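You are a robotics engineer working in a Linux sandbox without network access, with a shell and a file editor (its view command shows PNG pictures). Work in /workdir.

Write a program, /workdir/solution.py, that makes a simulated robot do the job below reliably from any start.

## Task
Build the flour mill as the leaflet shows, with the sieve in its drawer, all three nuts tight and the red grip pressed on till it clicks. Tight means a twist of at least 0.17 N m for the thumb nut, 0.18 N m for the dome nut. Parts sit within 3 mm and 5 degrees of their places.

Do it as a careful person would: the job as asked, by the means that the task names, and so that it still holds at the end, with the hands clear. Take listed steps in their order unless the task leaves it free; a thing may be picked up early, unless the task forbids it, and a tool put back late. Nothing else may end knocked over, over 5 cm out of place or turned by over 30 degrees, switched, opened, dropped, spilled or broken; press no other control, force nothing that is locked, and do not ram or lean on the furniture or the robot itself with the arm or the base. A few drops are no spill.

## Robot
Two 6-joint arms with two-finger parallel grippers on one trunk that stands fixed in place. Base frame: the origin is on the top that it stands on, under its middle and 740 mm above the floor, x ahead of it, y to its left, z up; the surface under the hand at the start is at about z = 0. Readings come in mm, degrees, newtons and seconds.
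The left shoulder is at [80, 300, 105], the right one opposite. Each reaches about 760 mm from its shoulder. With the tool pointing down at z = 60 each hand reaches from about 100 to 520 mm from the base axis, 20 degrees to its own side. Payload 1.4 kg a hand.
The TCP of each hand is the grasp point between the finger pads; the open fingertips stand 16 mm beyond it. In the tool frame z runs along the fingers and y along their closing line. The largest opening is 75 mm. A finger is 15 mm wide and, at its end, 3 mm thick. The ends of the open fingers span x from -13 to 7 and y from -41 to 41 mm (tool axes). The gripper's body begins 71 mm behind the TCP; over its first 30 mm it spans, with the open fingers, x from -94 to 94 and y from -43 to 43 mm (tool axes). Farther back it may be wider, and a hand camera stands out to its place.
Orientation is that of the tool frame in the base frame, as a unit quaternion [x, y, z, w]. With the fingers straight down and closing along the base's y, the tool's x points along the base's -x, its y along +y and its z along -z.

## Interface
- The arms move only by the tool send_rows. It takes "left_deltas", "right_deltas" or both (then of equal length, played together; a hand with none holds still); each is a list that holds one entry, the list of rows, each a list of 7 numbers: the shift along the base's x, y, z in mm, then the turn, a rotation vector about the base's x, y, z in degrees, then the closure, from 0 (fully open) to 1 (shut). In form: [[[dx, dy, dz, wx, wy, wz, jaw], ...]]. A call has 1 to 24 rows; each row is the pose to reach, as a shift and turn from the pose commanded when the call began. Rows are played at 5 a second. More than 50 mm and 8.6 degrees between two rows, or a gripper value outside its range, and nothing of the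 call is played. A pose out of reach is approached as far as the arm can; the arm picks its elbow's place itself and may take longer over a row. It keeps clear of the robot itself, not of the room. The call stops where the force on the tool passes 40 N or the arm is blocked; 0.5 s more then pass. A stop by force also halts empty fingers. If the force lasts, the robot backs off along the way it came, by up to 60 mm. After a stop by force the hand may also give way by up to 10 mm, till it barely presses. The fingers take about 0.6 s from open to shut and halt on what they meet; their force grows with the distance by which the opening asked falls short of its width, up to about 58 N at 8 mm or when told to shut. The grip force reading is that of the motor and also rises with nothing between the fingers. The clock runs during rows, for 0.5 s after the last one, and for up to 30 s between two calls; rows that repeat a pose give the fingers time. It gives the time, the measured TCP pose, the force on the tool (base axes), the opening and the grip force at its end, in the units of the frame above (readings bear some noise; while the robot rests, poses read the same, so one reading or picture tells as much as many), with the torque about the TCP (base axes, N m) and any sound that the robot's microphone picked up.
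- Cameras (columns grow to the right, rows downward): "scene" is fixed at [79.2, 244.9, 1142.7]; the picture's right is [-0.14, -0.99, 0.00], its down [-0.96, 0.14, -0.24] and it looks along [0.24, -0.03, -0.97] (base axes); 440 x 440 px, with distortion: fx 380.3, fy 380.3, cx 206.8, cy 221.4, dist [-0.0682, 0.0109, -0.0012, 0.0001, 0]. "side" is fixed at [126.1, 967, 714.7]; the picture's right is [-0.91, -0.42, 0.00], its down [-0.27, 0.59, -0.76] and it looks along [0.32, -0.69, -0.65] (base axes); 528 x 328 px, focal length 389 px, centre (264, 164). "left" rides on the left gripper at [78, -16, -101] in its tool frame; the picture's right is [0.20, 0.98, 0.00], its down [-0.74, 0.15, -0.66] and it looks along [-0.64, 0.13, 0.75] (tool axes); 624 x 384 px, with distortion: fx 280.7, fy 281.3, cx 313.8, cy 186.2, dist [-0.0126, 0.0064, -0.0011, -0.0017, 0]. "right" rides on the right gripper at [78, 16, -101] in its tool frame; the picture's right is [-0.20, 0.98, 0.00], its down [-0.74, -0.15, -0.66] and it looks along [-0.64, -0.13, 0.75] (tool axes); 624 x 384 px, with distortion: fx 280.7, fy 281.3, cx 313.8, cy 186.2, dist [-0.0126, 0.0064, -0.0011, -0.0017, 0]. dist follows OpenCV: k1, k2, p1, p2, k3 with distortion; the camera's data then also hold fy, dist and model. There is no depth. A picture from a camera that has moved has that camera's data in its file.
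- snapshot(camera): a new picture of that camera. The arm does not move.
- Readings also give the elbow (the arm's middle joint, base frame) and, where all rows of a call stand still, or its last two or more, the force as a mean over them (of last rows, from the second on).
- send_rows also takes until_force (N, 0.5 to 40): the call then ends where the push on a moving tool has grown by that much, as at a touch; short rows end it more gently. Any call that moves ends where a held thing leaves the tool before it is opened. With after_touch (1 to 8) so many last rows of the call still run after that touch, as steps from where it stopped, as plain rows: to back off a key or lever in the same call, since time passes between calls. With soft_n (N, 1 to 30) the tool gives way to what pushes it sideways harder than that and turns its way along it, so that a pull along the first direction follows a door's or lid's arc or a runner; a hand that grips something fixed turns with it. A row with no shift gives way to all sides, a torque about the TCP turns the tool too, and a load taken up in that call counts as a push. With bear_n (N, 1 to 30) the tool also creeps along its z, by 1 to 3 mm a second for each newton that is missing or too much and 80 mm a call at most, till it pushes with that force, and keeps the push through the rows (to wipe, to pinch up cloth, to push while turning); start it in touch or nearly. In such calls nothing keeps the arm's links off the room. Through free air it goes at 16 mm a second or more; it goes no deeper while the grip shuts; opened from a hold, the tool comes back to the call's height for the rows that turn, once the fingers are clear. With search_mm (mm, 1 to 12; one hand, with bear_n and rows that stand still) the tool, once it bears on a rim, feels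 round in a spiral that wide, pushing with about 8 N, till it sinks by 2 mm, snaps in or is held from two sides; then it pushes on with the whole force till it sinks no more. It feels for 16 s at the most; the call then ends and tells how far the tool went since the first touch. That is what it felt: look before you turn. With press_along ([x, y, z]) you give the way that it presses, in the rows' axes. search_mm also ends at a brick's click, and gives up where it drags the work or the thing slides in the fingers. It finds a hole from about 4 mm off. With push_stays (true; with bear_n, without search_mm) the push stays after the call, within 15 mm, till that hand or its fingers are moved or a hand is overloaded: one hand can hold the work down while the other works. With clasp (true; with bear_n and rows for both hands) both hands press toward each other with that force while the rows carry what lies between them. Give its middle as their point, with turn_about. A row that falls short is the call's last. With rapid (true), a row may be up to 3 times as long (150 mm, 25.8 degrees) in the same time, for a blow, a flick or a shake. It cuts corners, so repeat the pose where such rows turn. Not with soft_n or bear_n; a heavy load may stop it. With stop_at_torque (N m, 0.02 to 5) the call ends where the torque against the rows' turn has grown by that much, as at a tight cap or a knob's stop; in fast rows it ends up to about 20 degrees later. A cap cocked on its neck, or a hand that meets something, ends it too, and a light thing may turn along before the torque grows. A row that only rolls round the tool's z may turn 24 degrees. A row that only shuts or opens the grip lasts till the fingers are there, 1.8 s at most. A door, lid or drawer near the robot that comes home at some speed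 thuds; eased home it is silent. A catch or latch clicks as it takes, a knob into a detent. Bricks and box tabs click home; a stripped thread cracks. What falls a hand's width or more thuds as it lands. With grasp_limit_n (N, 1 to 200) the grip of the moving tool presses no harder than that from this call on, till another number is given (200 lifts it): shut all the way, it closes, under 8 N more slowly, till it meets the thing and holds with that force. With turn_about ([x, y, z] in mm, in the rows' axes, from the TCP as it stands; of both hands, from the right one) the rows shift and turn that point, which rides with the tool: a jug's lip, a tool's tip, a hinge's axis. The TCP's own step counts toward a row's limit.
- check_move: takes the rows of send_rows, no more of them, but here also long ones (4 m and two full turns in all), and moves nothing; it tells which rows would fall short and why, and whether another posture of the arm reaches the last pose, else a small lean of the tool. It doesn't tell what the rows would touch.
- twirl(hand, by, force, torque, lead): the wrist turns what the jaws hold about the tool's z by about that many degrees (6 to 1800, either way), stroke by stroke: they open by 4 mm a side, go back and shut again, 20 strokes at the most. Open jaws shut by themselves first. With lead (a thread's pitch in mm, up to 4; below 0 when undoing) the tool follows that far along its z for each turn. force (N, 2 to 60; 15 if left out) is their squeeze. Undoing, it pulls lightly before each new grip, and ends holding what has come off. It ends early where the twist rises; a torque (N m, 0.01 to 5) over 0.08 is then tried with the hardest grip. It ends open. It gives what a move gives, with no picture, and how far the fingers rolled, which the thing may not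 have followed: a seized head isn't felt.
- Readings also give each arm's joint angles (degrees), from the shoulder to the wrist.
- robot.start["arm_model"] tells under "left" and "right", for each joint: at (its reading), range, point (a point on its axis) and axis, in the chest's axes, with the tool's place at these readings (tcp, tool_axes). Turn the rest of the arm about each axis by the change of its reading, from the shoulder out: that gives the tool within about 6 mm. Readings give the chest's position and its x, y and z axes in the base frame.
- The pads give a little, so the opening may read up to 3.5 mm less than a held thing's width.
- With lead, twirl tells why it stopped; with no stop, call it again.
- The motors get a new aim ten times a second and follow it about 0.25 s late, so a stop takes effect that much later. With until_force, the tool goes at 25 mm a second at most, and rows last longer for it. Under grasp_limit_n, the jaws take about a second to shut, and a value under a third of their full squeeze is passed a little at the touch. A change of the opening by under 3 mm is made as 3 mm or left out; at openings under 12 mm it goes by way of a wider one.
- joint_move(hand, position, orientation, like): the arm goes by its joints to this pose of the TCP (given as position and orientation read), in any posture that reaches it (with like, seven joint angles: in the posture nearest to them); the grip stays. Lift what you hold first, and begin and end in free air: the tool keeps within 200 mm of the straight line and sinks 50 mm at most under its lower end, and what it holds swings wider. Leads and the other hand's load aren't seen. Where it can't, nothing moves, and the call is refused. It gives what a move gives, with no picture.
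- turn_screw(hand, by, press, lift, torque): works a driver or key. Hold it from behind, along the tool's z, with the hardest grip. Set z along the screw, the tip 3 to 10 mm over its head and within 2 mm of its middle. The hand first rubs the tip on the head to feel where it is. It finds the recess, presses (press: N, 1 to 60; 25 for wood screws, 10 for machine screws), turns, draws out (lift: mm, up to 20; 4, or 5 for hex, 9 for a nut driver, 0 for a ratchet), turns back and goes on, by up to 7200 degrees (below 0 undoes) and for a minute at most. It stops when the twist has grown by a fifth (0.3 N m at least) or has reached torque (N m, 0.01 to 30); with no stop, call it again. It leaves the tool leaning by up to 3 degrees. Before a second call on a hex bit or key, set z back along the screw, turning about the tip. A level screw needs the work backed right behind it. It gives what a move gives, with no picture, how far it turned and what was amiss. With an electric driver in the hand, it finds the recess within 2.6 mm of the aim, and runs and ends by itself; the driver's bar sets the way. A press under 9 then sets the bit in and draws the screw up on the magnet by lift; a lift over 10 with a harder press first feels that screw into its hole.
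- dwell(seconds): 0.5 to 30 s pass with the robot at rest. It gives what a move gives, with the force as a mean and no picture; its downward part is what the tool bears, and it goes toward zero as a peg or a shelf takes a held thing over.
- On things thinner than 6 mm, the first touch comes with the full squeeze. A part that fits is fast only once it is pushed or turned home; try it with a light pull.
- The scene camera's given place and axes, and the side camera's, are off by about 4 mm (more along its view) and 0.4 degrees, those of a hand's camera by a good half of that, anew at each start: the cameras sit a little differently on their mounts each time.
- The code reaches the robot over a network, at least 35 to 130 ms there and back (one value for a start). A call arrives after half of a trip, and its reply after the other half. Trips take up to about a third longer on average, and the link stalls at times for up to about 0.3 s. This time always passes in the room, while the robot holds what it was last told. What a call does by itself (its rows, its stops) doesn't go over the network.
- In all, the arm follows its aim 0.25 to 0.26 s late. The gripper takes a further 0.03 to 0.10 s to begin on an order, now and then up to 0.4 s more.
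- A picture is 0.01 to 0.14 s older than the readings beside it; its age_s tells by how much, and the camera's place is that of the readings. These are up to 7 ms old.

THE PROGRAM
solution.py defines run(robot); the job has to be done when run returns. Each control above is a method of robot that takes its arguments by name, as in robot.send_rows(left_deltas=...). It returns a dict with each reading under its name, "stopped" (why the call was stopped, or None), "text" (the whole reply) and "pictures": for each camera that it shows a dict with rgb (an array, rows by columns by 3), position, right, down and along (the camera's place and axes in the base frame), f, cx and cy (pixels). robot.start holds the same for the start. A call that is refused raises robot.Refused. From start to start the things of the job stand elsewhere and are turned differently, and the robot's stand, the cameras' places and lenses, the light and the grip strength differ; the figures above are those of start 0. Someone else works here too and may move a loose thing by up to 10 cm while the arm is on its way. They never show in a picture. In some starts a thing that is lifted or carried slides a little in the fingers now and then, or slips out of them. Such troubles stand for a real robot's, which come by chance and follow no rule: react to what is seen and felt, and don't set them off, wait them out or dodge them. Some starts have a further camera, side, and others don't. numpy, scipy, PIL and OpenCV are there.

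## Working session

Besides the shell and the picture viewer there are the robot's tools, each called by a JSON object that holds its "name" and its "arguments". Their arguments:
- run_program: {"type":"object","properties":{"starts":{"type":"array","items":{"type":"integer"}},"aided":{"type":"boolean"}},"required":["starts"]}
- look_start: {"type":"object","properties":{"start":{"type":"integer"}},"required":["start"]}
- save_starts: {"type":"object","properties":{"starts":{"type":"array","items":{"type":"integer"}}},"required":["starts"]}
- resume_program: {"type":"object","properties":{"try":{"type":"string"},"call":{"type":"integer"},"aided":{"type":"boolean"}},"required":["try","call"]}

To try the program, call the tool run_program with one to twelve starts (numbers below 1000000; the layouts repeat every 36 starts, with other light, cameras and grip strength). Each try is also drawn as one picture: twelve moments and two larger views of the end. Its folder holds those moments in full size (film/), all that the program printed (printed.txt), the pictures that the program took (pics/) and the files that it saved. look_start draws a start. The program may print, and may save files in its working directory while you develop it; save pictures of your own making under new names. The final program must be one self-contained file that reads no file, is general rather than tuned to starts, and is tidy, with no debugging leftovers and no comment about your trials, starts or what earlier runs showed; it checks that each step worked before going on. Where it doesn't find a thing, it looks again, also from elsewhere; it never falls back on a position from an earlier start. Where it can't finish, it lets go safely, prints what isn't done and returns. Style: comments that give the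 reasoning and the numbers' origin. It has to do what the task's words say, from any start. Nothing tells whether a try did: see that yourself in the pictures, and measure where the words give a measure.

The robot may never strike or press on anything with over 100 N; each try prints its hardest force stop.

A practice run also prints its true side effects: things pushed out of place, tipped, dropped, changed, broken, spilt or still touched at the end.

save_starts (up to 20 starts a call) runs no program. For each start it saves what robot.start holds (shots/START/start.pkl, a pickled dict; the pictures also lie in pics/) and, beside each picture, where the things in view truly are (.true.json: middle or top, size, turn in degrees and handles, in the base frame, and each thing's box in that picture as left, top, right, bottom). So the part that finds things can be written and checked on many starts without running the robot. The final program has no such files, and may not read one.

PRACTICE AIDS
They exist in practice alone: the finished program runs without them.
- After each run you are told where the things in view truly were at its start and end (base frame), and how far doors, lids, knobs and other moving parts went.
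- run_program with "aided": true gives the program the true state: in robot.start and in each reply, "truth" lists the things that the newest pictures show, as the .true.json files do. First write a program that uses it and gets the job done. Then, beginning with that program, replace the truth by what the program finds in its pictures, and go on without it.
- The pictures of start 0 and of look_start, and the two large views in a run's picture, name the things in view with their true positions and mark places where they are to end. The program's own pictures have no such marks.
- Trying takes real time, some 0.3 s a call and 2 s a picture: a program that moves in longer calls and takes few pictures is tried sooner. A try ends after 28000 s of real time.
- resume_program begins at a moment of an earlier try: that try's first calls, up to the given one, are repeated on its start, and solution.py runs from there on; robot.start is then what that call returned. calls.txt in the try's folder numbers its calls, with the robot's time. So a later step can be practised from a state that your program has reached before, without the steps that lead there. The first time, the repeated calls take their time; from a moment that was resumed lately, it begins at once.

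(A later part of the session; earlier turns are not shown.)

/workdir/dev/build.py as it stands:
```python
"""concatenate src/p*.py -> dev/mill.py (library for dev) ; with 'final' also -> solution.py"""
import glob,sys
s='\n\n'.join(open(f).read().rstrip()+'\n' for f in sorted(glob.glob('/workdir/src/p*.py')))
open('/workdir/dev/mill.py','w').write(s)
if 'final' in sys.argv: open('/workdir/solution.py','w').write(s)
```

```bash
cd /workdir; cat src/p85_screw.py src/p87_crank.py src/p90_site.py src/p95_run.py; cat dev/go.py
```

```text
# ----------------------------------------------------------------------------
# Nuts. The hand can't point straight down at the top of the mill, so the whole
# arm swings the leaning fingers about the thread, stroke by stroke.
# ----------------------------------------------------------------------------

NUT_HOLD = 3.5  # the fingertips stay this far over the nut's foot, clear of what it is screwed down on
NUT_PLAY = 6.0  # on the way back each finger stands off by this much
SNUG, TIGHT = 0.11, 0.24  # N m: the first firm rise, and a third over the twist that is asked for
FINGER_TIGHT = 36  # degrees from snug to where the fingers slip on the nut, at about 0.35 N m


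def plan_stroke(space, kind, T):
    """The grasp and the first and last spin of the longest clockwise stroke round a nut at T."""
    best = (None, 0, 0)
    opening = opened(HOLDS[kind][0].width, NUT_PLAY)
    facing = round(space.arm.radial(T[:3, 3]) - yaw_of(T))
    for lean in (30, 35, 25, 40, 45):
        grasp, first = leaning((0, 0, NUT_HOLD), 0, lean), None
        for spin in range(facing + 80, facing - 85, -5):
            qs = [space.arm.joints_for(lifted(T @ spun(spin) @ grasp, h)) for h in (-8, 3, 12)]
            if min(map(joint_room, qs)) < 5 or space.gap(qs[1], opening, enough=8) < 4:
                first = None
                continue
            first = spin if first is None else first
            if first - spin > best[1] - best[2]:
                best = (grasp, first, spin)
    return best


class Spanner:
    """One arm's strokes on one nut."""

    def __init__(self, arm, nut):
        self.arm, self.nut = arm, nut
        self.grasp, self.first, self.last = plan_stroke(Space(arm, [nut]), nut.kind, nut.pose)
        if self.first - self.last < 40:
            raise Trouble(f"no room to turn the {nut.kind}")
        self.width = HOLDS[nut.kind][0].width
        self.open = opened(self.width, NUT_PLAY)

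    def goal(self, spin, height=0.0):
        return lifted(self.nut.pose @ spun(spin) @ self.grasp, height)

    def spin(self):
        return self.first + wrap(yaw_of(inverse(self.nut.pose) @ self.arm.pose @ inverse(self.grasp)) - self.first)

    def arc(self, start, end, height=0.0):
        """Rows of up to 20 degrees; the last is repeated, as rapid rows cut corners."""
        spins = np.linspace(start, end, int(abs(end - start) / 20.01) + 2)[1:]
        return [self.arm.aim_for(self.goal(spin, height)) for spin in (*spins, end)]

    def approach(self):
        self.arm.grip(self.open)
        self.arm.travel(self.goal(self.first, 25))
        self.arm.world.look(self.arm, self.nut, self.nut.parent)
        self.arm.move(self.goal(self.first), step=8)

    def line_up(self):
        self.arm.world.look(self.arm, self.nut)
        settle(self.arm, self.goal(self.first), (FINGER_FRONT, 0, FINGER_TIP), 2.2, 1.6, tries=2)

    def spin_down(self, press):
        """A quick stroke and back, for a nut that runs freely."""
        forth, back = [self.arm.aim] + self.arc(self.first, self.last, -press), self.arc(self.last, self.first)
        back.insert(0, forth[-1])
        return self.arm.send(forth + back, [0] * len(forth) + [self.open] * len(back), rapid=True)

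    def twist(self, by, torque=None):
        """Grip and turn till the torque is met; tells the turn made and whether it was."""
        arm, start = self.arm, self.spin()
        if abs(arm.grip(0) - self.width + 1) > 3:
            raise Trouble(f"the fingers missed the {self.nut.kind}")
        if torque:
            stopped = arm.send(self.arc(start, start - by), rapid=True, stop_at_torque=torque)
        else:
            turns = np.linspace(0, by, int(abs(by) / 5) + 2)
            stopped = arm.send([arm.aim_for(self.goal(start - turn)) for turn in turns])
        arm.world.note("torque", np.round(arm.torque, 2).tolist())
        end = self.spin()
        back = [arm.aim] + self.arc(end, self.first)
        arm.send(back, [self.open] * len(back), rapid=True)
        return start - end, "torque" in (stopped or "")


def screw_down(arm, nut, seat, attend=None):
    """Run a nut that sits on its thread down to its seat and tighten it. Before each stroke, attend
    is told how many millimetres are left."""
    spanner = Spanner(arm, nut)
    stroke = spanner.first - spanner.last
    arm.world.note("stroke", round(180 - lean_of(spanner.grasp)), spanner.first, spanner.last)

    def sink(turn):
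        nut.local = lifted(nut.local, -turn / 360 * seat.pitch)
        nut.loosen([0, 0, 0.25, 0, 0, 0])

    spanner.approach()
    for n in range(int(16 * 360 / stroke)):
        if n % 3 == 0 or nut.local[2, 3] - seat.z < 1.8:
            spanner.line_up()
        left = nut.local[2, 3] - seat.z
        arm.world.note("left", round(left, 2))
        if attend:
            attend(left)
        # The pictures give the height to half a millimetre; within that of the seat, go by feel.
        if left > 0.8 + stroke / 360 * seat.pitch and n * stroke / 360 < seat.thread / seat.pitch + 3:
            spanner.spin_down(6 if n < 3 else 0)  # some 3 N of push, till the thread has caught
            sink(stroke)
            continue
        turn, snug = spanner.twist(stroke, SNUG)
        arm.world.note("twist", round(turn), snug)
        sink(turn)
        for _ in range(3 if snug else 0):
            spanner.twist(FINGER_TIGHT)
            turn, tight = spanner.twist(20, TIGHT)
            arm.world.note("check", round(turn), tight)
            if tight and turn < 14:
                return spanner
    raise Trouble(f"the {nut.kind} does not get tight")


def tighten_thumb_nut(world, nut, seat):
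    world.helper.park()
    screw_down(world.builder, nut, seat)
    world.builder.withdraw(30)
# ----------------------------------------------------------------------------
# The crank. The shaft turns along with the dome nut, so the other hand holds
# the crank's pin meanwhile.
# ----------------------------------------------------------------------------


def steadying(world, T):
    """(cost, grasp) choices for the helping hand on the pin of a crank at T, judged by the joints and
    by how far round the shaft the hand stays from the building arm."""
    for lean, yaw in itertools.product(range(35, 80, 10), range(0, 360, 15)):
        point = np.array([CRANK_PIN_X, 0, 12.5]) + heading(yaw) * lean / 12  # a flat hand takes it deeper
        grasp = Grasp(leaning(point, yaw, lean), 8.0, 0)
        if abs(wrap(yaw + yaw_of(T) - world.helper.radial(T[:3, 3]))) > 70:
            continue
        cost, _ = joint_cost(world.helper, [lifted(T @ grasp.pose, h) for h in (-12, 40)])
        palm = carry(T @ grasp.pose, (0, 0, -130)) - T[:3, 3]
        apart = abs(wrap(bearing(palm) - bearing(world.builder.origin[:3, 3] - T[:3, 3])))
        if cost < math.inf:
            yield cost + max(0, 125 - apart) / 8 + lean / 40, grasp


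def best_steadying(world, T):
    space = Space(world.helper, [world.the("crank")], alone=True)

    def extra(grasp):
        return gap_cost(min(space.gap(world.helper.joints_for(lifted(T @ grasp.pose, h)), 24) for h in (-12, 10, 40)))

    return cheapest(steadying(world, T), extra)


def fit_crank(world):
    """It goes on where the helping hand can get at it, and clear of the rods, which it would droop on."""
    case = world.the("case")
    turns = [(best_steadying(world, case.pose @ seated(CRANK_SEAT, spin))[0], spin)
             for spin in range(0, 360, 10) if abs(wrap(spin, 180)) > 35]
    turns = sorted(turn for turn in turns if turn[0] < math.inf)[:10]
    world.note("crank turns", np.array(turns).T)
    if not turns:
        raise Trouble("the other hand would not get at the crank")
    fit_part(world, world.the("crank"), CRANK_SEAT, turns)


def tighten_dome_nut(world):
    builder, helper = world.builder, world.helper
    case, crank, nut = world.the("case"), world.the("crank"), world.the("dome nut")
    builder.park()
    level = seated(CRANK_SEAT, yaw_of(crank.local))
    cost, grasp = best_steadying(world, case.pose @ level)
    if grasp is None:
        raise Trouble("the other hand can't get at the crank")
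    world.note("steady", cost, round(180 - lean_of(grasp.pose)), round(yaw_of(crank.pose @ grasp.pose)))
    reach_for(helper, crank, grasp, 0, (40, 20, 8))
    if not 4 < helper.grip(0) < 11:
        raise Trouble("the fingers missed the crank's pin")
    # Tipped, the crank bites on the shaft and keeps that from turning.
    helper.glide(lifted(helper.aim, -6), 3)
    hold, raised = inverse(crank.pose) @ helper.pose, []

    def attend(left):
        """The nut would jam on the tipped crank's high side, so for the last turns the crank is held
        level, and pushed toward the shaft instead."""
        if left < 4 and not raised:
            raised.append(seated(CRANK_SEAT, yaw_of(crank.local)))
            T = case.pose @ raised[0]
            helper.move(T @ hold, step=3)
            settle(helper, T @ hold, UP * FINGER_TIP, 3, 1.5, tries=2)
            helper.glide(shifted(helper.aim, -4 * T[:3, 0]), 3)
            crank.put(case, raised[0], [1, 1, 0.5, 2, 2, 2])

    screw_down(builder, nut, DOME_SEAT, attend)
    helper.release(6)
    helper.withdraw(35)
    crank.loosen([0.5, 0.5, 0.5, 3, 3, 4])
    seen = world.look(helper, crank)
    world.note("crank", seen, round(lean_of(crank.local), 1), crank.local[:3, 3], nut.local[:3, 3])
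    builder.withdraw(30)
    helper.park()
    if lean_of(crank.local) > 4:
        raise Trouble("the crank is not clamped level")


def point_crank(world):
    """The leaflet shows the crank along the bridge, to the right. The tight nut turns it there."""
    arm, case, crank = world.builder, world.the("case"), world.the("crank")
    spanner = Spanner(arm, world.the("dome nut"))
    spanner.approach()
    for _ in range(10):
        crank.put(case, seated(CRANK_SEAT, yaw_of(crank.local)), [0.8, 0.8, 0.5, 1, 1, 8])
        world.look(arm, crank, case)
        off = wrap(yaw_of(crank.local) - 160) + 160  # only a small overshoot is turned back
        world.note("crank at", round(off, 1), world.seen[crank])
        if abs(off) < 2.5:
            arm.withdraw(30)
            return
        spanner.line_up()
        turn, _ = spanner.twist(min(off, spanner.first - spanner.last))
        crank.local = spun(-turn) @ crank.local
    raise Trouble("the crank does not turn")


def fit_grip(world):
    crank, grip = world.the("crank"), world.the("grip")
    arm, spin = bring(world, grip, GRIP_SEAT)
    aim, point = arm.aim_for(crank.pose @ seated(GRIP_SEAT, spin) @ inverse(grip.local)), grip.local[:3, 3]
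    world.heard = ""
    for force in (12, 18, 24, 30, 35):  # push fits take 6 to 30 N
        if arm.held and not world.heard:
            arm.glide(arm.pressing(aim, point, -UP * force), 6)
    world.note("heard", world.heard, force)
    clicked = bool(world.heard)
    arm.glide(aim, 8)
    let_go(arm, grip, GRIP_SEAT._replace(thread=0), spin)
    if not clicked and grip.local[2, 3] > GRIP_SEAT.z + 0.8:
        raise Trouble("the grip has not clicked")
# ----------------------------------------------------------------------------
# The building site. The case is slid to where the arms reach all of the work,
# and loose parts are taken out of its way and out of the drawer's lane.
# ----------------------------------------------------------------------------

LANE = Body([box(-64, 64, -235, -75, 0, 60, "lane")], 12.0)
# The case's turn against the building arm's line of sight. The bridge can be put on only with the rods
# within 55 degrees of that line, and the hand with the ring passes a rod only beyond 30 degrees.
FACINGS = {218: 0, 322: 0, 142: 1.5, 38: 2.5}


def on_the_way(T, goal, shift, turn):
    """The case's pose with these shares of the shift and of the turn to the goal done."""
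    return upright(*(T + shift * (goal - T))[:2, 3], 0, yaw_of(T) + turn * wrap(yaw_of(goal) - yaw_of(T)))


def sweep(T, goal):
    """Poses that cover the case's way; its turn lags, as the fingers slip."""
    steps = int(max(norm((goal - T)[:2, 3]) / 25, abs(wrap(yaw_of(goal) - yaw_of(T))) / 12)) + 1
    return [on_the_way(T, goal, min(1.0, k / steps * lead), k / steps)
            for k in range(1, steps + 1) for lead in (1.0, 1.6)]


def site_cost(world, T):
    """What the arms' reach says of building the mill at T."""
    far, across = (norm((T - arm.origin)[:2, 3]) for arm in (world.builder, world.helper))
    facing = yaw_of(T) - world.builder.radial(T[:3, 3])
    off, cost = min((abs(wrap(facing - best)), cost) for best, cost in FACINGS.items())
    if not (235 < far < 450 and across < 770 and 30 < abs(wrap(facing, 180)) < 57):
        return math.inf
    return cost + max(0, off - 8) ** 2 / 25 + (max(0, 290 - far, far - 415, (across - 700) / 2) / 15) ** 2


def plan_site(world):
    """The best pose for the case, and the loose things that are in the way there."""
    case, drawer = world.the("case"), world.the("drawer")
    start = case.pose
    loose = [t for t in world.things if t.known and not t.parent and t.kind not in ("case", "rack", "leaflet")]
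    fixed = [(body_of(t.kind), t.pose) for t in world.all("leaflet") + world.all("rack") if t.known]
    bodies = [(body_of(t.kind), t.pose) for t in loose] + fixed + world.obstacles + world.clutter
    outlines = [np.unique(p[p[:, 2] < 80, :2].round(), axis=0) for p in (carry(T, b.points) for b, T in bodies)]
    owner = np.repeat(np.minimum(np.arange(len(bodies)), len(loose)), [len(points) for points in outlines])
    points = np.vstack(outlines)
    near = norm(points - start[:2, 3], axis=1) < 440
    points, owner = points[near], owner[near]

    def gaps(T, middle, half):
        """Of each outline point from a rectangle in the frame T."""
        return (np.abs((points - T[:2, 3]) @ T[:2, :2] - middle) - half).max(1)

    least = np.minimum(8, gaps(start, 0, 75) - 2)
    goals = [(0, start)]
    for dx, dy in itertools.product(range(-160, 161, 16), repeat=2):
        x, y = start[:2, 3] + (dx, dy)
        radial = world.builder.radial(np.array([x, y, 0]))
        for yaw in [yaw_of(start)] + [radial + facing + off for facing in FACINGS for off in (0, 7, -7)]:
            goals.append((4 + math.hypot(dx, dy) / 40 + abs(wrap(yaw - yaw_of(start))) / 40, upright(x, y, 0, yaw)))
    blockers = {}

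    def extra(n):
        T = goals[n][1]
        in_lane = owner[gaps(T, (0, -152), (62, 77)) < (8 if n else 4)]
        if len(loose) in in_lane:
            return math.inf
        swept = [owner[gaps(on, 0, 75) < least] for on in sweep(start, T)] if n else []
        blocking = set(np.concatenate([in_lane[in_lane != loose.index(drawer)], *swept]))
        if len(loose) in blocking:
            return math.inf
        blockers[n] = [loose[k] for k in sorted(blocking)]
        return sum(3 + body_of(thing.kind).reach / 30 for thing in blockers[n])

    def lane_cost(n):
        space = Space(world.builder, [case, drawer, *blockers[n]], [(body_of("case"), goals[n][1])], alone=True)
        return cheapest([(g.cost, g) for g in grasps("drawer")], lambda g: plan_lane(space, goals[n][1], g))[0]

    choices = [(cost + site_cost(world, T), n) for n, (cost, T) in enumerate(goals)]
    choices = sorted((cost + extra(n), n) for cost, n in choices if cost < math.inf)
    cost, n = cheapest(choices[:60], lane_cost)
    if n is None:
        raise Trouble("no place to build the mill")
    world.note("site", round(cost, 1), start[:2, 3], round(yaw_of(start)), "to", goals[n][1][:2, 3], round(yaw_of(goals[n][1])), [t.kind for t in blockers[n]])
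    return goals[n][1] if n else None, blockers[n]


def shift_case(world, goal):
    """Slide the case toward the goal pose, as far as one grasp allows. It weighs more than a hand may
    lift, so the hand only takes half of the weight, which halves the friction."""
    arm, case = world.builder, world.the("case")
    space, sense = Space(arm, [case], alone=True), np.sign(wrap(yaw_of(goal) - yaw_of(case.pose)))

    def reach(grasp):
        """The share of the way that the hand can go; it has to turn a third more than the case."""
        for share in np.linspace(0, 1.3, 14):
            T = on_the_way(case.pose, goal, min(share, 1), share) @ grasp.pose
            cost, qs = joint_cost(arm, [T, lifted(T, 30)])
            if cost == math.inf or space.gap(qs[0], FULL_OPENING) < 4:
                return share - 0.1
        return 1.3

    # The slip should bring the rod toward the middle between the fingers.
    choices = [(14 - 10 * reach(g) + sense * wrap(yaw_of(g.pose), 180) / 24, g) for g in grasps("case")]
    _, _, choice = best_pick(space, "case", case.pose, [c for c in choices if reach(c[1]) > 0])
    if choice is None:
        raise Trouble("the hand can't get at the case")
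    world.helper.park()
    reach_for(arm, case, choice[1], 0, (60, 25, 10))
    shut_on(arm, case, choice[1])
    level = arm.aim[2, 3]
    arm.glide(lifted(arm.aim, 26), 10)  # the arm gives about 0.45 N for each mm
    for _ in range(10):
        miss, turn = (goal - case.pose)[:3, 3] * (1, 1, 0), wrap(yaw_of(goal) - yaw_of(case.pose))
        slip = sense * wrap(yaw_of(inverse(case.pose) @ arm.pose), 180)
        world.note("case", miss, round(turn), round(slip))
        n, centre = int(max(norm(miss) / 8, abs(turn) / 3)) + 1, carry(arm.read, case.local[:3, 3])
        aims = [shifted(turned(arm.aim, UP * turn * k / n, centre), miss * k / n) for k in range(1, min(n, 11) + 1)]
        aims = list(itertools.takewhile(lambda T: joint_room(solve_joints(inverse(arm.origin) @ T)) > 2, aims))
        if norm(miss) < 8 and abs(turn) < 3 or slip > 30 or not aims:
            break
        arm.send(aims + aims[-1:])
        case.loosen([1.5, 1.5, 1.5, 2, 2, 2 + min(abs(turn), 33) / 4])
        world.look(arm, case)
    arm.glide(pose((*arm.read[:2, 3], level), arm.read[:3, :3]), 10)
    arm.release(8)
    case.put(None, upright(*case.place[:2], 0, yaw_of(case.pose)), lying("case", 3, 3))
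    world.look(arm, case)
    arm.withdraw(60)
    world.look(arm, case)


def make_site(world):
    case = world.the("case")
    for _ in range(14):
        goal, blockers = plan_site(world)
        if blockers:
            way = [] if goal is None else [(body_of("case"), T) for T in sweep(case.pose, goal)]
            goal = case.pose if goal is None else goal
            space = Space(world.builder, [case, *blockers], alone=True)
            thing = blockers[0]
            wanted = [g for g in grasps(thing.kind)
                      if (plan_lane(space, goal, g) < 4 if thing.kind == "drawer" else g.cost < 0.6)]
            relay(world, thing, wanted, way + [(LANE, goal)] * (thing.kind != "drawer"))
        elif goal is not None:
            shift_case(world, goal)
        else:
            return
    raise Trouble("the case does not get to its place")
# ----------------------------------------------------------------------------
# The job.
# ----------------------------------------------------------------------------


def steps(world):
    """The leaflet's steps in their order, as (what it is, how it is done)."""
    part = functools.partial
    yield "finding the parts", survey
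    yield "the sieve", part(fit_part, thing=world.the("sieve"), seat=SIEVE_SEAT)
    yield "the drawer", fit_drawer
    unused = list(world.things)
    for seat in STACK[:STACK.index(CRANK_SEAT)]:
        thing = next(t for t in unused if t.kind == seat.kind)
        unused.remove(thing)
        yield f"the {seat.kind}", part(fit_part, thing=thing, seat=seat)
        if seat.pitch:
            yield f"tightening the {seat.kind}", part(tighten_thumb_nut, nut=thing, seat=seat)
    yield "the crank", fit_crank
    yield "the dome nut", part(fit_part, thing=world.the("dome nut"), seat=DOME_SEAT)
    yield "tightening the dome nut", tighten_dome_nut
    yield "pointing the crank", point_crank
    yield "the grip", fit_grip


def recover(world, trouble):
    """Get the empty hands clear, and find again what was lost."""
    for arm in world.arms.values():
        if not arm.held and norm(arm.joints.read - PARKED[arm.side]) > 8:
            with contextlib.suppress(Trouble):
                arm.release(6)
                arm.withdraw(45)
    if isinstance(trouble, Lost):
        thing = trouble.thing
        thing.missed.append(thing.place)
        if thing.parent is None or thing.parent.kind == "rack":
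            if not search(world, thing):
                show(world, thing, True)


def insist(world, step):
    """Do a step, with up to five attempts."""
    for attempt in range(5):
        try:
            return step(world)
        except Trouble as trouble:
            if attempt == 4:
                raise
            print(f"Trying again: {trouble}.")
            world.note("TROUBLE", trouble)
            with contextlib.suppress(Trouble):
                recover(world, trouble)


def run(robot):
    world = World(robot)
    todo = list(steps(world))
    try:
        while todo:
            insist(world, todo[0][1])
            del todo[0]
        print("The mill is built.")
    except Trouble as trouble:
        print(f"Giving up: {trouble}. Not done: {', '.join(name for name, _ in todo)}.")
    for arm in world.arms.values():
        with contextlib.suppress(Trouble):
            if arm.held:
                set_aside(arm)
        with contextlib.suppress(Trouble):
            arm.park()
"""dev runner: the real steps, with logs and checkpoints"""
from h import *
import h
def truths(w,kinds=None):
    L=[(tpose(t),t) for t in getattr(w.robot,'truth',[]) or []]
    case=[T for (k,T),t in L if k=='case']
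    if case: w.true_case=case[0]
    C=getattr(w,'true_case',None); out=[]
    for (k,T),t in L:
        if k in SHAPES and (kinds is None or k in kinds):
            if C is not None and k!='case' and norm((T-C)[:2,3])<100: D=inverse(C)@T; out.append(f"{k} rel({D[0,3]:.0f},{D[1,3]:.0f},{t['foot_top_z'][0]:.0f}) y{yaw_of(D):.0f} t{t.get('tilt')}")
            elif kinds: out.append(f"{k} at {t['centre']} y{t['yaw']} t{t.get('tilt')}")
    return '; '.join(out)
_insist=insist
def run(robot,ck=None,stop=None):
    watchdog(3000)
    if ck:
        N[0],(w,i)=pickle.load(open(ck,'rb')); w.robot=Tap(robot)
        for t in w.things: t.solids=SHAPES[t.kind]
        for s,a in w.arms.items(): a.note(read_pose(robot.start,s))
    else: w=World(Tap(robot)); i=0
    todo=list(steps(w))
    def note(self,*a):
        if a[0] in('offer','\nview'): return
        log('  *',*a)
        if a[0]=='TROUBLE': log('    in',' '.join(f'{f.name}' for f in traceback.extract_tb(a[1].__traceback__)[1:]),'| truth:',truths(w,[getattr(a[1],'thing',w.things[0]).kind]))
    World.note=note
    try:
        for i in range(i,len(todo)):
            name,step=todo[i]; log(f'=== {i} {name}'); c0=time.process_time()
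            insist(w,step)
            kind=[k for k in SHAPES if name.endswith(k)]
            log(f"--- done {name} t={w.robot.last['time']:.0f} cpu {time.process_time()-c0:.0f} | {truths(w,kind+['case'])}")
            checkpoint((w,i+1),w,f'{i+1:02d}')
            if stop is not None and i>=stop: break
        else: log('BUILT')
    except Trouble as e: log('GAVE UP',e,'in',' '.join(f.name for f in traceback.extract_tb(e.__traceback__)[1:]))
    except Exception: log('CRASH',traceback.format_exc())
    else:
        for a in w.arms.values():
            with contextlib.suppress(Trouble): a.park()
    w.robot.snapshot(camera='scene'); log('END',truths(w),f"t={w.robot.last['time']:.0f} cpu {time.process_time():.0f} real {time.time()-T0:.0f}")
```

```bash
cd /workdir; export PYTHONPATH=$PYTHONPATH:/workdir/tmp:/workdir/dev:/workdir/src OMP_NUM_THREADS=1; cat dev/picks.py; cat dev/sum.sh; cat dev/lg.sh; cat dev/fake.py | head -90; cat solution.py
```

```text
from fake import *
World.note=lambda s,*a:None
for n in range(int(sys.argv[1]),36,2):
    w=world_for(n); out=[]
    for t in w.things:
        if t.kind in('leaflet','rack','case'): continue
        def best(G):
            r=[best_pick(Space(a,[t],alone=True),t.kind,t.pose,[(g.cost/2,g) for g in G]) for a in (w.builder,w.helper)]
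            k=int(r[1][0]<r[0][0]); return r[k][0],'lr'[k],r[k][2]
        c=best_pick(Space(w.builder,[t],alone=True),t.kind,t.pose,[(g.cost/2,g) for g in grasps(t.kind)])[0]
        if c<6: continue
        c,s,ch=best(grasps(t.kind))
        if c>6:
            G=[Grasp(leaning(h.point,y,l),h.width,abs(l-h.leans[1])/20) for h in HOLDS[t.kind] for y in h.yaws for l in [*range(-40,h.leans[0],10),*range(h.leans[2]+5,66,5)]]
            c2,s2,ch=best(G)
            out.append(f"{t.kind}@{t.place[:2].round().astype(int)} r{norm(t.place[:2]-(60,300)):.0f}: {c:.0f}{s} -> {c2:.0f}{s2}"+(f" lean {ch[1].cost*20:.0f}off {180-lean_of(ch[1].pose):.0f}" if ch else ''))
    if out: print(n,' | '.join(out),flush=True)
#!/bin/bash
# summary of a run number (default: the last)
n=${1:-$(ls /workdir/runs | tail -1 | cut -c1-3)}
for d in /workdir/runs/${n}_*; do echo "## $(basename $d)"; grep -E "TROUBLE|^    in |GAVE UP|CRASH|Error|^BUILT|^END|found " $d/log.txt | sed -E 's/ +/ /g; s/\[ /[/g' | cut -c1-${2:-260}; grep '^===' $d/log.txt | tail -1; done; date
#!/bin/bash
# lg.sh run-prefix from-regex lines [width] : part of a log
d=$(ls -d /workdir/runs/$1 | tail -1); sed -E 's/ +/ /g; s/\[ /[/g; s/ \]/]/g; s/ r[0-9]+\.[0-9] / /; s/\. / /g; s/\.\]/]/g' $d/log.txt | grep -m1 -E -A${3:-40} "$2" | cut -c1-${4:-200}
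"""offline kinematic dry run: a perfect robot, nothing is seen"""
import sys,pickle,time,traceback,glob
sys.path.insert(0,'/workdir/dev')
import mill; from mill import *
np.set_printoptions(precision=1,suppress=True,linewidth=170)
START=pickle.load(open(sorted(glob.glob('/workdir/runs/041_start0/survey.pkl'))[0],'rb'))['start']
def frames():
    f=sys._getframe(); out={}
    while f: out.setdefault(f.f_code.co_name,f.f_locals); f=f.f_back
    return out
class Fake:
    class Refused(Exception): pass
    def __init__(s):
        s.start=START; s.T={h:read_pose(START,h) for h in('left','right')}; s.wd={'left':75.,'right':75.}; s.jaw={'left':0,'right':0}; s.t=0; s.n=0; s.hits={}; s.pics=0
    def send_rows(s,**k):
        h=[x for x in k if x.endswith('_deltas')][0]; rows=np.array(k[h][0]); h=h[:-7]; T0=s.T[h]; F=frames(); stopped=None; heard=None; s.n+=1
        assert 1<=len(rows)<=24
        prev=np.zeros(7); m=3 if k.get('rapid') else 1
        for r in rows:
            a=norm(turn_vector(turn_matrix(r[3:6])@turn_matrix(prev[3:6]).T))
            if norm(r[:3]-prev[:3])>50*m or a>8.6*m: raise s.Refused(f'row too long {norm(r[:3]-prev[:3]):.0f} {a:.1f} in '+' '.join(list(F)[2:7]))
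            prev=r
        if 'stop_at_torque' in k and 'screw_down' in F and F['screw_down']['nut'].local[2,3]-F['screw_down']['seat'].z<0.1: stopped='torque'; rows=rows[:1]*[0,0,0,0,0,0,1]
        arm=s.w.arms[h]
        sp=Space(arm) if CHECK else None
        for r in rows:
            s.T[h]=pose(T0[:3,3]+r[:3],turn_matrix(r[3:6])@T0[:3,:3]); q=solve_joints(inverse(arm.origin)@s.T[h])
            if joint_room(q)<0: print('   OUT OF REACH',list(F)[2:7],q)
            if CHECK and 'go' in F:
                g=sp.gap(q,arm.width,arm.load(),5)
                if g<1: s.hits[' '.join(list(F)[4:8])]=round(g,1)
        j=rows[-1,6]
        if j<1: s.wd[h]=75*(1-j)
        elif s.jaw[h]<1:
            s.wd[h]=F['shut_on']['grasp'].width-1 if 'shut_on' in F else 23.5 if 'twist' in F else 7.2 if 'tighten_dome_nut' in F else 0
        s.jaw[h]=j
        if 'fit_grip' in F and 'force' in F['fit_grip']: heard='snap'
        s.t+=0.2*len(rows)+0.6
        r=dict(stopped=stopped,heard=heard)
        for h in s.T: r.update({h+'_position':s.T[h][:3,3],h+'_orientation':Rotation.from_matrix(s.T[h][:3,:3]).as_quat(),h+'_gripper_width':s.wd[h],h+'_wrist_force':[0,0,0],h+'_ft_torque':[0,0,0]})
        return r
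def look(w,arm,*wanted,extra=2):
    w.robot.pics+=1; w.seen={}
    for t in wanted:   # is it in view at all?
        s=Sight(w.cam[arm.side],arm.eye.pose,t.solids,t.pose,w.hiders(t)) if CHECK else None
        w.seen[t]=True
        if s and len(s.points)<20:
            w.robot.hits['unseen %s in %s'%(t.kind,[n for n in list(frames())[2:] if n not in('look',)][0])]=len(s.points)
    F=frames()
    if 'let_go' in F and F['let_go']['seat'].kind=='crank': pass
    if 'tighten_dome_nut' in F: pass
    return True
World.look=look
def world_for(n):
    R=Fake(); w=World(R); R.w=w; w.cam={h:Picture(START['pictures'][h]) for h in('left','right')}
    for a in w.arms.values():
        R.T[a.side]=a.command(PARKED[a.side]); a.note(R.T[a.side]); a.aim=a.read
    try: d=pickle.load(open(f'/workdir/tmp/cal/found_{n}.pkl','rb')); things,clutter=d['things'],d['clutter']
    except FileNotFoundError:
        things,clutter=pickle.load(open('/workdir/tmp/lay36.pkl','rb'))[n]
        things=list(things)+[('leaflet',upright(528,y)) for y in(-210,215)]
    seen={}
    for k,T in things:
        if k in TALL or k not in SHAPES: continue
        th=w.all(k)[seen.get(k,0)]; seen[k]=seen.get(k,0)+1; th.put(None,T,lying(k,1,1)); show(w,th,True)
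    if not w.the('rack').known:
        s=[T[:3,3] for k,T in things if k=='shaft'][0]; ps=sorted((T[:3,3] for k,T in things if k=='pillar'),key=lambda p:norm(p-s))
        r=w.the('rack'); r.put(None,upright(ps[0][0],ps[0][1],0,bearing(s-ps[1])-90),lying('rack',1,1)); show(w,r,True)
    w.clutter=[(Body([tube(r,0,0,46,'clutter')],10.0),T) for r,T in clutter]
    kit=[carry(t.pose,body_of(t.kind).points)[:,:2] for t in w.things if t.kind!='leaflet' and t.known]; w.field=ConvexHull(np.vstack(kit)).equations
    for t in w.things:
        if not t.known and t.kind!='leaflet':
            sp=free_spots(w,t,()); t.put(None,sp[len(sp)//2][1],lying(t.kind,1,1)); t.known=True
    return w
CHECK='-c' in sys.argv
if __name__=='__main__':
    V='-v' in sys.argv
    for n in [int(a) for a in sys.argv[1:] if a[0]!='-']:
        notes=[]
        World.note=(lambda s,*a:print('   ',*a)) if V else (lambda s,*a:notes.append(a))
        w=world_for(n); t0=time.process_time(); slow=[]; res='OK'
        for name,step in list(steps(w))[1:]:
            t1=time.process_time()
            if V: print(name)
            try: step(w)
            except Trouble as e:
                res=f'FAIL {name}: {e} in '+' '.join(f.name for f in traceback.extract_tb(e.__traceback__)[1:]); break
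            if time.process_time()-t1>8: slow.append(f'{name} {time.process_time()-t1:.0f}')
        print(n,res,f'cpu {time.process_time()-t0:.0f} sim {w.robot.t:.0f} calls {w.robot.n} pics {w.robot.pics}','relays',[a[1]+'/'+a[2][0] for a in notes if a[0]=='spot'],'sites',[f'{a[1]}:{a[2]}{a[3]}>{a[5]}{a[6]}' for a in notes if a[0]=='site'][:1],sum(a[0]=='site' for a in notes),'hard',[(a[1],float(a[2]),a[3][0]) for a in notes if a[0]=='way' and (a[2]>9 or a[3]=='right')],slow,w.robot.hits or '',flush=True)
import sys; sys.path.insert(0,'/workdir/dev')
import go
def run(robot): go.run(robot)
```

```bash
cd /workdir; cat src/p40_vision.py
```

```text
# ----------------------------------------------------------------------------
# Seeing. A thing is measured by fitting the edges of its model to a picture.
# ----------------------------------------------------------------------------

# Each material's tone (see Picture) less that of the table, and its spread, from pictures of the kit.
TONES = {
    "black": ((-1.05, -0.18, -0.33), (0.35, 0.11, 0.12)),
    "brass": ((-0.25, 0.28, 0.72), (0.42, 0.15, 0.24)),
    "brown": ((-0.48, 0.38, 0.12), (0.35, 0.07, 0.10)),
    "copper": ((-0.50, 0.86, 0.39), (0.30, 0.11, 0.14)),
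    "cream": ((0.18, -0.17, -0.24), (0.26, 0.055, 0.07)),
    "glint": ((0.20, -0.12, -0.20), (0.60, 0.10, 0.14)),
    "green": ((-0.68, -0.70, -0.07), (0.33, 0.18, 0.12)),
    "grey": ((-0.60, -0.13, -0.23), (0.28, 0.10, 0.12)),
    "mesh": ((0.04, -0.26, -0.37), (0.22, 0.06, 0.07)),
    "paper": ((0.25, -0.20, -0.22), (0.25, 0.06, 0.08)),
    "red": ((-0.62, 1.15, -0.17), (0.33, 0.24, 0.15)),
    "white": ((0.25, -0.24, -0.32), (0.40, 0.07, 0.07)),
    "wood": ((-0.17, 0.16, 0.11), (0.25, 0.05, 0.07)),
}
TONE_MIX = np.array([(0.25, 0.5, 0.25), (2.0, -2.0, 0), (0, 1.5, -1.5)], np.float32).T


def sample(image, pixels):
    """The image's values at a two-dimensional array of pixels."""
    return cv2.remap(image, pixels.astype(np.float32), None, cv2.INTER_LINEAR, borderMode=cv2.BORDER_REPLICATE)


def edge_grain(tone, faint):
    """At each pixel the edge direction's double angle, as a vector of length 0 (flat) to 1 (sharp)."""
    gx, gy = cv2.Sobel(tone, -1, 1, 0) / 8, cv2.Sobel(tone, -1, 0, 1) / 8
    xx, yy, xy = (np.einsum("ijk,ijk->ij", a, b) for a, b in ((gx, gx), (gy, gy), (gx, gy)))
    return np.dstack([xx - yy, 2 * xy]) / (xx + yy + faint ** 2)[..., None]


class Picture:
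    """One picture with its lens; `reported` is the camera's pose as the robot gives it."""

    def __init__(self, data):
        self.rgb = np.ascontiguousarray(data["rgb"], np.uint8)
        axes = np.c_[data["right"], data["down"], data["along"]]
        self.reported = pose(data["position"], Rotation.from_matrix(axes).as_matrix())
        self.focal = np.array([data["f"], data.get("fy", data["f"])], float)
        self.centre = np.array([data["cx"], data["cy"]], float)
        self.dist = np.array(data.get("dist", np.zeros(5)), float)
        self.size = np.array(self.rgb.shape[1::-1])
        # Log colour turns shading into an offset. Brightness comes first; the two colour
        # differences are stretched because they mark a part's outline better than shadows do.
        self.light = cv2.GaussianBlur(self.rgb.astype(np.float32), (0, 0), 0.6) + 20
        self.tone = np.log(self.light) @ TONE_MIX
        self.table = np.zeros(3, np.float32)
        self.maps = {}

    def project(self, points):
        """Pixels of points given in the camera's frame."""
        depth = np.maximum(points[..., 2], 1e-3)
        x, y = np.clip(points[..., 0] / depth, -2, 2), np.clip(points[..., 1] / depth, -2, 2)
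        k1, k2, p1, p2, k3 = self.dist.tolist()
        r2 = x * x + y * y
        g = 1 + r2 * (k1 + r2 * (k2 + r2 * k3))
        u = x * g + 2 * p1 * x * y + p2 * (r2 + 2 * x * x)
        v = y * g + p1 * (r2 + 2 * y * y) + 2 * p2 * x * y
        return np.stack([u, v], -1) * self.focal + self.centre

    def rays(self, pixels):
        """Directions, in the camera's frame, in which these pixels look."""
        K = np.array([[self.focal[0], 0, self.centre[0]], [0, self.focal[1], self.centre[1]], [0, 0, 1]])
        flat = cv2.undistortPoints(np.asarray(pixels, float).reshape(-1, 1, 2), K, self.dist)[:, 0]
        return unit(np.c_[flat, np.ones(len(flat))])

    def inside(self, pixels, margin=1):
        return ((pixels >= margin) & (pixels <= self.size - 1 - margin)).all(-1)

    def grain(self, blur):
        if ("grain", blur) not in self.maps:
            if "tensor" not in self.maps:
                self.maps["tensor"] = edge_grain(self.tone, 0.04)  # the table's wood has slopes up to 0.03
            # Blurring spreads a thin edge out; the factor restores its height.
            self.maps["grain", blur] = cv2.GaussianBlur(self.maps["tensor"], (0, 0), blur) * math.hypot(1, blur / 1.3)
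        return self.maps["grain", blur]

    def sharpness(self):
        self.grain(1.0)
        return norm(self.maps["tensor"], axis=2)

    def likeness(self, colour, blur):
        """At each pixel, from 0 to 1, how much it looks like this material."""
        if (colour, blur) not in self.maps:
            if blur:
                self.maps[colour, blur] = cv2.GaussianBlur(self.likeness(colour, 0), (0, 0), blur)
            elif colour == "mirror":  # it has no colour of its own, but it glitters
                self.maps[colour, 0] = self.sharpness() * self.likeness("glint", 0)
            else:
                mean, spread = np.array(TONES[colour], np.float32)
                far = np.square((self.tone - self.table - mean) / spread).sum(2)
                self.maps[colour, 0] = 1 / (1 + np.square(far / 6))
        return self.maps[colour, blur]

    def nearest_edges(self, pixels, normals, reach):
        """How far along each normal the best edge lies, and how clear it is (0 to 1)."""
        steps = np.arange(-reach - 1, reach + 1.01, 0.5)
        line = pixels[:, None] + normals[:, None] * steps[:, None]
        along = (normals @ [[0, 1], [-1, 0]])[:, None]
        # The logarithm would shift a blurred edge toward its dark side, so here it is made linear.
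        light = sum(sample(self.light, line + along * k) for k in (-1, 0, 1))
        tone = light / light.mean(1, keepdims=True) @ TONE_MIX
        slope, steps = norm(tone[:, 4:] - tone[:, :-4], axis=2) / 2, steps[2:-2]
        peak = np.zeros(slope.shape, bool)
        peak[:, 1:-1] = (slope[:, 1:-1] >= slope[:, 2:]) & (slope[:, 1:-1] > slope[:, :-2])
        liking = np.minimum(slope, 0.25) * np.exp(-0.5 * (steps / (0.6 * reach)) ** 2)
        i, j = np.arange(len(pixels)), (peak * liking).argmax(1).clip(1, len(steps) - 2)
        a, b, c = slope[i, j - 1], slope[i, j], slope[i, j + 1]
        offset = steps[j] + 0.25 * (a - c) / np.minimum(a - 2 * b + c, -1e-6)
        return offset * peak[i, j], peak[i, j] * b * b / (b * b + 0.06 ** 2)


class Sight:
    """How solids at a pose should show in a picture: points on their edges, on their faces and
    just outside them, all in the solids' own frame. `others` are (solids, pose) that may hide them."""

    def __init__(self, picture, eye, solids, T, others):
        self.picture, self.view = picture, inverse(eye) @ T
        self.eye = inverse(self.view)[:3, 3]
        self.bodies = [(solids, np.eye(4))] + [(s, inverse(T) @ other) for s, other in others]
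        drawn = [s for s in solids if s.drawn]
        self.pixel = norm(self.eye - drawn[0].middle) / picture.focal[0]  # mm a pixel
        edges = [s.edges(self.eye, min(6.0, 2.5 * self.pixel)) for s in drawn]
        points, tangents = (np.vstack(e) for e in zip(*edges))
        keep = (carry(self.view, points)[:, 2] > 20) & picture.inside(self.pixels(points), 3)
        if keep.any():
            keep[keep] = self.unhidden(points[keep])
        self.points, pixels = points[keep], self.pixels(points[keep])
        self.normals = unit(self.pixels(self.points + 0.1 * tangents[keep]) - pixels) @ [[0, 1], [-1, 0]]
        self.faces = None

    def unhidden(self, points):
        """Points that are in the open, and not so near a hiding thing's rim as to be mixed up with it."""
        rays = points - self.eye
        far = norm(rays, axis=1)
        free = cast(self.bodies, self.eye, unit(rays))[0] > far - 1.0
        for aside in np.vstack([self.view[:2, :3], -self.view[:2, :3]]) * 2.0 * self.pixel:
            free[free] = cast(self.bodies[1:], self.eye, unit(rays[free] + aside))[0] > far[free] - 6.0
        return free

    def contrasts(self):
        """1 for edge points with different materials on their two sides, less for creases in one."""
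        pixels = self.pixels(self.points)
        sides = [cast(self.bodies, self.eye, self.picture.rays(pixels + k * self.normals) @ self.view[:3, :3])[2]
                 for k in (-1.5, 1.5)]
        return np.where((sides[0] == sides[1]) & (sides[0] != ""), 0.3, 1.0)

    def pixels(self, points, nudge=None):
        return self.picture.project(carry(self.view if nudge is None else nudged(self.view, nudge), points))

    def slopes(self, points):
        """How the points' pixels move as the solids are nudged: points by 2 by 6."""
        moves = np.zeros((7, len(points), 3))
        moves[1:4], moves[4:] = np.eye(3)[:, None], np.cross(np.radians(np.eye(3))[:, None], points)
        pixels = self.pixels(points + moves / 100)
        return np.moveaxis(pixels[1:] - pixels[0], 0, 2) * 100

    def paint(self):
        """For each material, points that should show it and points close by that should not."""
        if self.faces is None:
            pixels = self.pixels(self.points)
            step = max(1.0, math.sqrt(np.prod(np.ptp(pixels, axis=0) + 1)) / 18)
            u, v = (np.arange(a - 3 * step, b + 3 * step, step) for a, b in zip(pixels.min(0), pixels.max(0)))
            grid = np.stack(np.meshgrid(u, v), -1).reshape(-1, 2)
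            rays = self.picture.rays(grid) @ self.view[:3, :3]
            depth, owner, colour = cast(self.bodies, self.eye, rays)
            own, seen = owner == 0, self.picture.inside(grid)
            self.faces = []
            for name in sorted(set(colour[own & seen]) & set(TONES)):
                on = own & seen & (colour == name)
                near = cv2.dilate(on.reshape(len(v), -1).astype(np.uint8), np.ones((5, 5))).ravel() > 0
                off = near & seen & (colour != name) & (depth > np.median(depth[on]) - 40)
                points = self.eye + rays * np.where(on, depth, np.median(depth[on]))[:, None]
                self.faces.append((name, points[on], points[off], on.sum() / (own & seen).sum()))
        return self.faces

    def scores(self, place, blur):
        """Edge and colour agreement of many trial poses; place(points) gives their pixels in each."""
        some = slice(None, None, len(self.points) // 120 + 1)
        nx, ny = self.normals[some].T
        grain = sample(self.picture.grain(blur), place(self.points[some]))
        edge = (grain * np.c_[nx * nx - ny * ny, 2 * nx * ny]).sum(2).mean(1)
        fill = np.zeros(len(edge))
        for name, on, off, share in self.paint():
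            likeness = self.picture.likeness(name, blur)
            fill += share * sample(likeness, place(on[::len(on) // 50 + 1])).mean(1)
            if len(off) > 5:
                fill -= share * sample(likeness, place(off[::len(off) // 40 + 1])).mean(1)
        return edge, fill

    def modes(self, cov):
        """The covariance as nudges of one sigma each, sorted by how many pixels they move the outline."""
        values, vectors = np.linalg.eigh(cov)
        root = vectors * np.sqrt(np.maximum(values, 1e-12))
        moves = self.slopes(self.points[::len(self.points) // 30 + 1]).reshape(-1, 6) @ root
        _, sizes, mix = np.linalg.svd(moves / math.sqrt(len(moves) / 2), full_matrices=False)
        return root @ mix.T, sizes

    def search(self, cov, random):
        """The nudge, within some three sigma, that agrees best with the picture: trials are strewn
        widely on a blurred picture, then ever closer round the best ones on sharper ones."""
        modes, sizes = self.modes(cov)
        if sizes[0] < 0.8:
            return np.zeros(6)
        blur = 4.0 if sizes[0] > 16 else 2.0 if sizes[0] > 4 else 1.0
        count = int(np.clip(12 * np.prod(np.maximum(1, sizes / blur)), 200, 4000))
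        trials = random.normal(size=(count, 6)) * 1.4 * (sizes > 0.3)
        trials[0] = 0
        for spread in (2.0 * blur, 1.2 * blur, 0.6 * blur, 0.6, None):
            edge, fill = self.scores(lambda p: self.pixels(p) + np.moveaxis(self.slopes(p) @ modes @ trials.T, 2, 0),
                                     blur)
            best = trials[np.argsort(0.006 * np.square(trials).sum(1) - edge - fill)[:12]]
            if spread is None:
                return modes @ best[0]
            blur = max(1.0, blur / 2)
            width = np.minimum(0.7, spread / np.maximum(sizes, 1e-6)) * (sizes > 0.3)
            trials = np.vstack([best, np.repeat(best, 20, axis=0) + random.normal(size=(240, 6)) * width])


Fit = collections.namedtuple("Fit", "nudge weight pull edge fill count surprise score good")


def fit(picture, eye, solids, T, others, cov, random):
    """Measure solids that should be at pose T, give or take a nudge of covariance cov.
    Returns None if they can't be in view."""
    sight = Sight(picture, eye, solids, T, others)
    if len(sight.points) < 12:
        return None
    nudge = sight.search(cov, random)
    if nudge.any():
        sight = Sight(picture, eye, solids, nudged(T, nudge), others)
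        if len(sight.points) < 12:
            return None
    first = nudge
    slopes = (sight.slopes(sight.points) * sight.normals[..., None]).sum(1)
    for reach in (3.0, 2.5, 2.0, 2.0):
        offset, clear = picture.nearest_edges(sight.pixels(sight.points, nudge - first), sight.normals, reach)
        # Edges are found to 0.4 pixels, but neighbours err together, so each counts as for 0.7.
        weights = clear / (1 + np.square(offset / (0.3 * reach))) / 0.7 ** 2
        weight = slopes.T @ (slopes * weights[:, None])
        pull = slopes.T @ (weights * offset) + weight @ nudge
        nudge = cov @ np.linalg.solve(np.eye(6) + weight @ cov, pull)
    fill = sight.scores(lambda p: sight.pixels(p, nudge - first)[None], 1.0)[1][0]
    share = sum(face[3] for face in sight.paint())
    edge = np.average(clear * np.exp(-0.5 * np.square(offset / 0.8)), weights=sight.contrasts())
    # However many edge points there are, the model's own errors leave a quarter of a pixel. And as its
    # size may be 0.3 mm off, the size of its image tells the distance only roughly.
    middle = sight.points.mean(0)
    centre, far = adjoint(pose(middle)), np.r_[middle - sight.eye, 0, 0, 0]
    far *= 0.3 / norm(sight.points - middle, axis=1).mean()
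    floor = centre @ (np.diag(np.square([0.25 * sight.pixel] * 3 + [0.1] * 3)) + np.outer(far, far)) @ centre.T
    if solids[0].colour == "paper":  # a folded card has no exact shape
        floor *= 25
    damping = np.linalg.inv(np.eye(6) + weight @ floor)
    fill = fill / share if share > 0.3 else None
    surprise = nudge @ np.linalg.solve(cov + floor, nudge)
    # In the hand's shadow a pale part takes on the table's colour, so many clear edges count alone.
    sure = edge > 0.57 and len(sight.points) > 70
    least = 0.32 if solids[0].colour == "mirror" else 0.42  # a mirror's outline is faint in places
    good = bool(surprise < 36 and (sure or edge > least and (fill is None or fill > 0.12)))
    return Fit(nudge, damping @ weight, damping @ pull, edge, fill, len(sight.points), surprise,
               edge + 0.3 * (fill or 0), good)
```

```bash
cd /workdir; export PYTHONPATH=$PYTHONPATH:/workdir/tmp:/workdir/dev:/workdir/src OMP_NUM_THREADS=1; python dev/build.py; cp -r src old/src_1210
```

```text
(no output)
```

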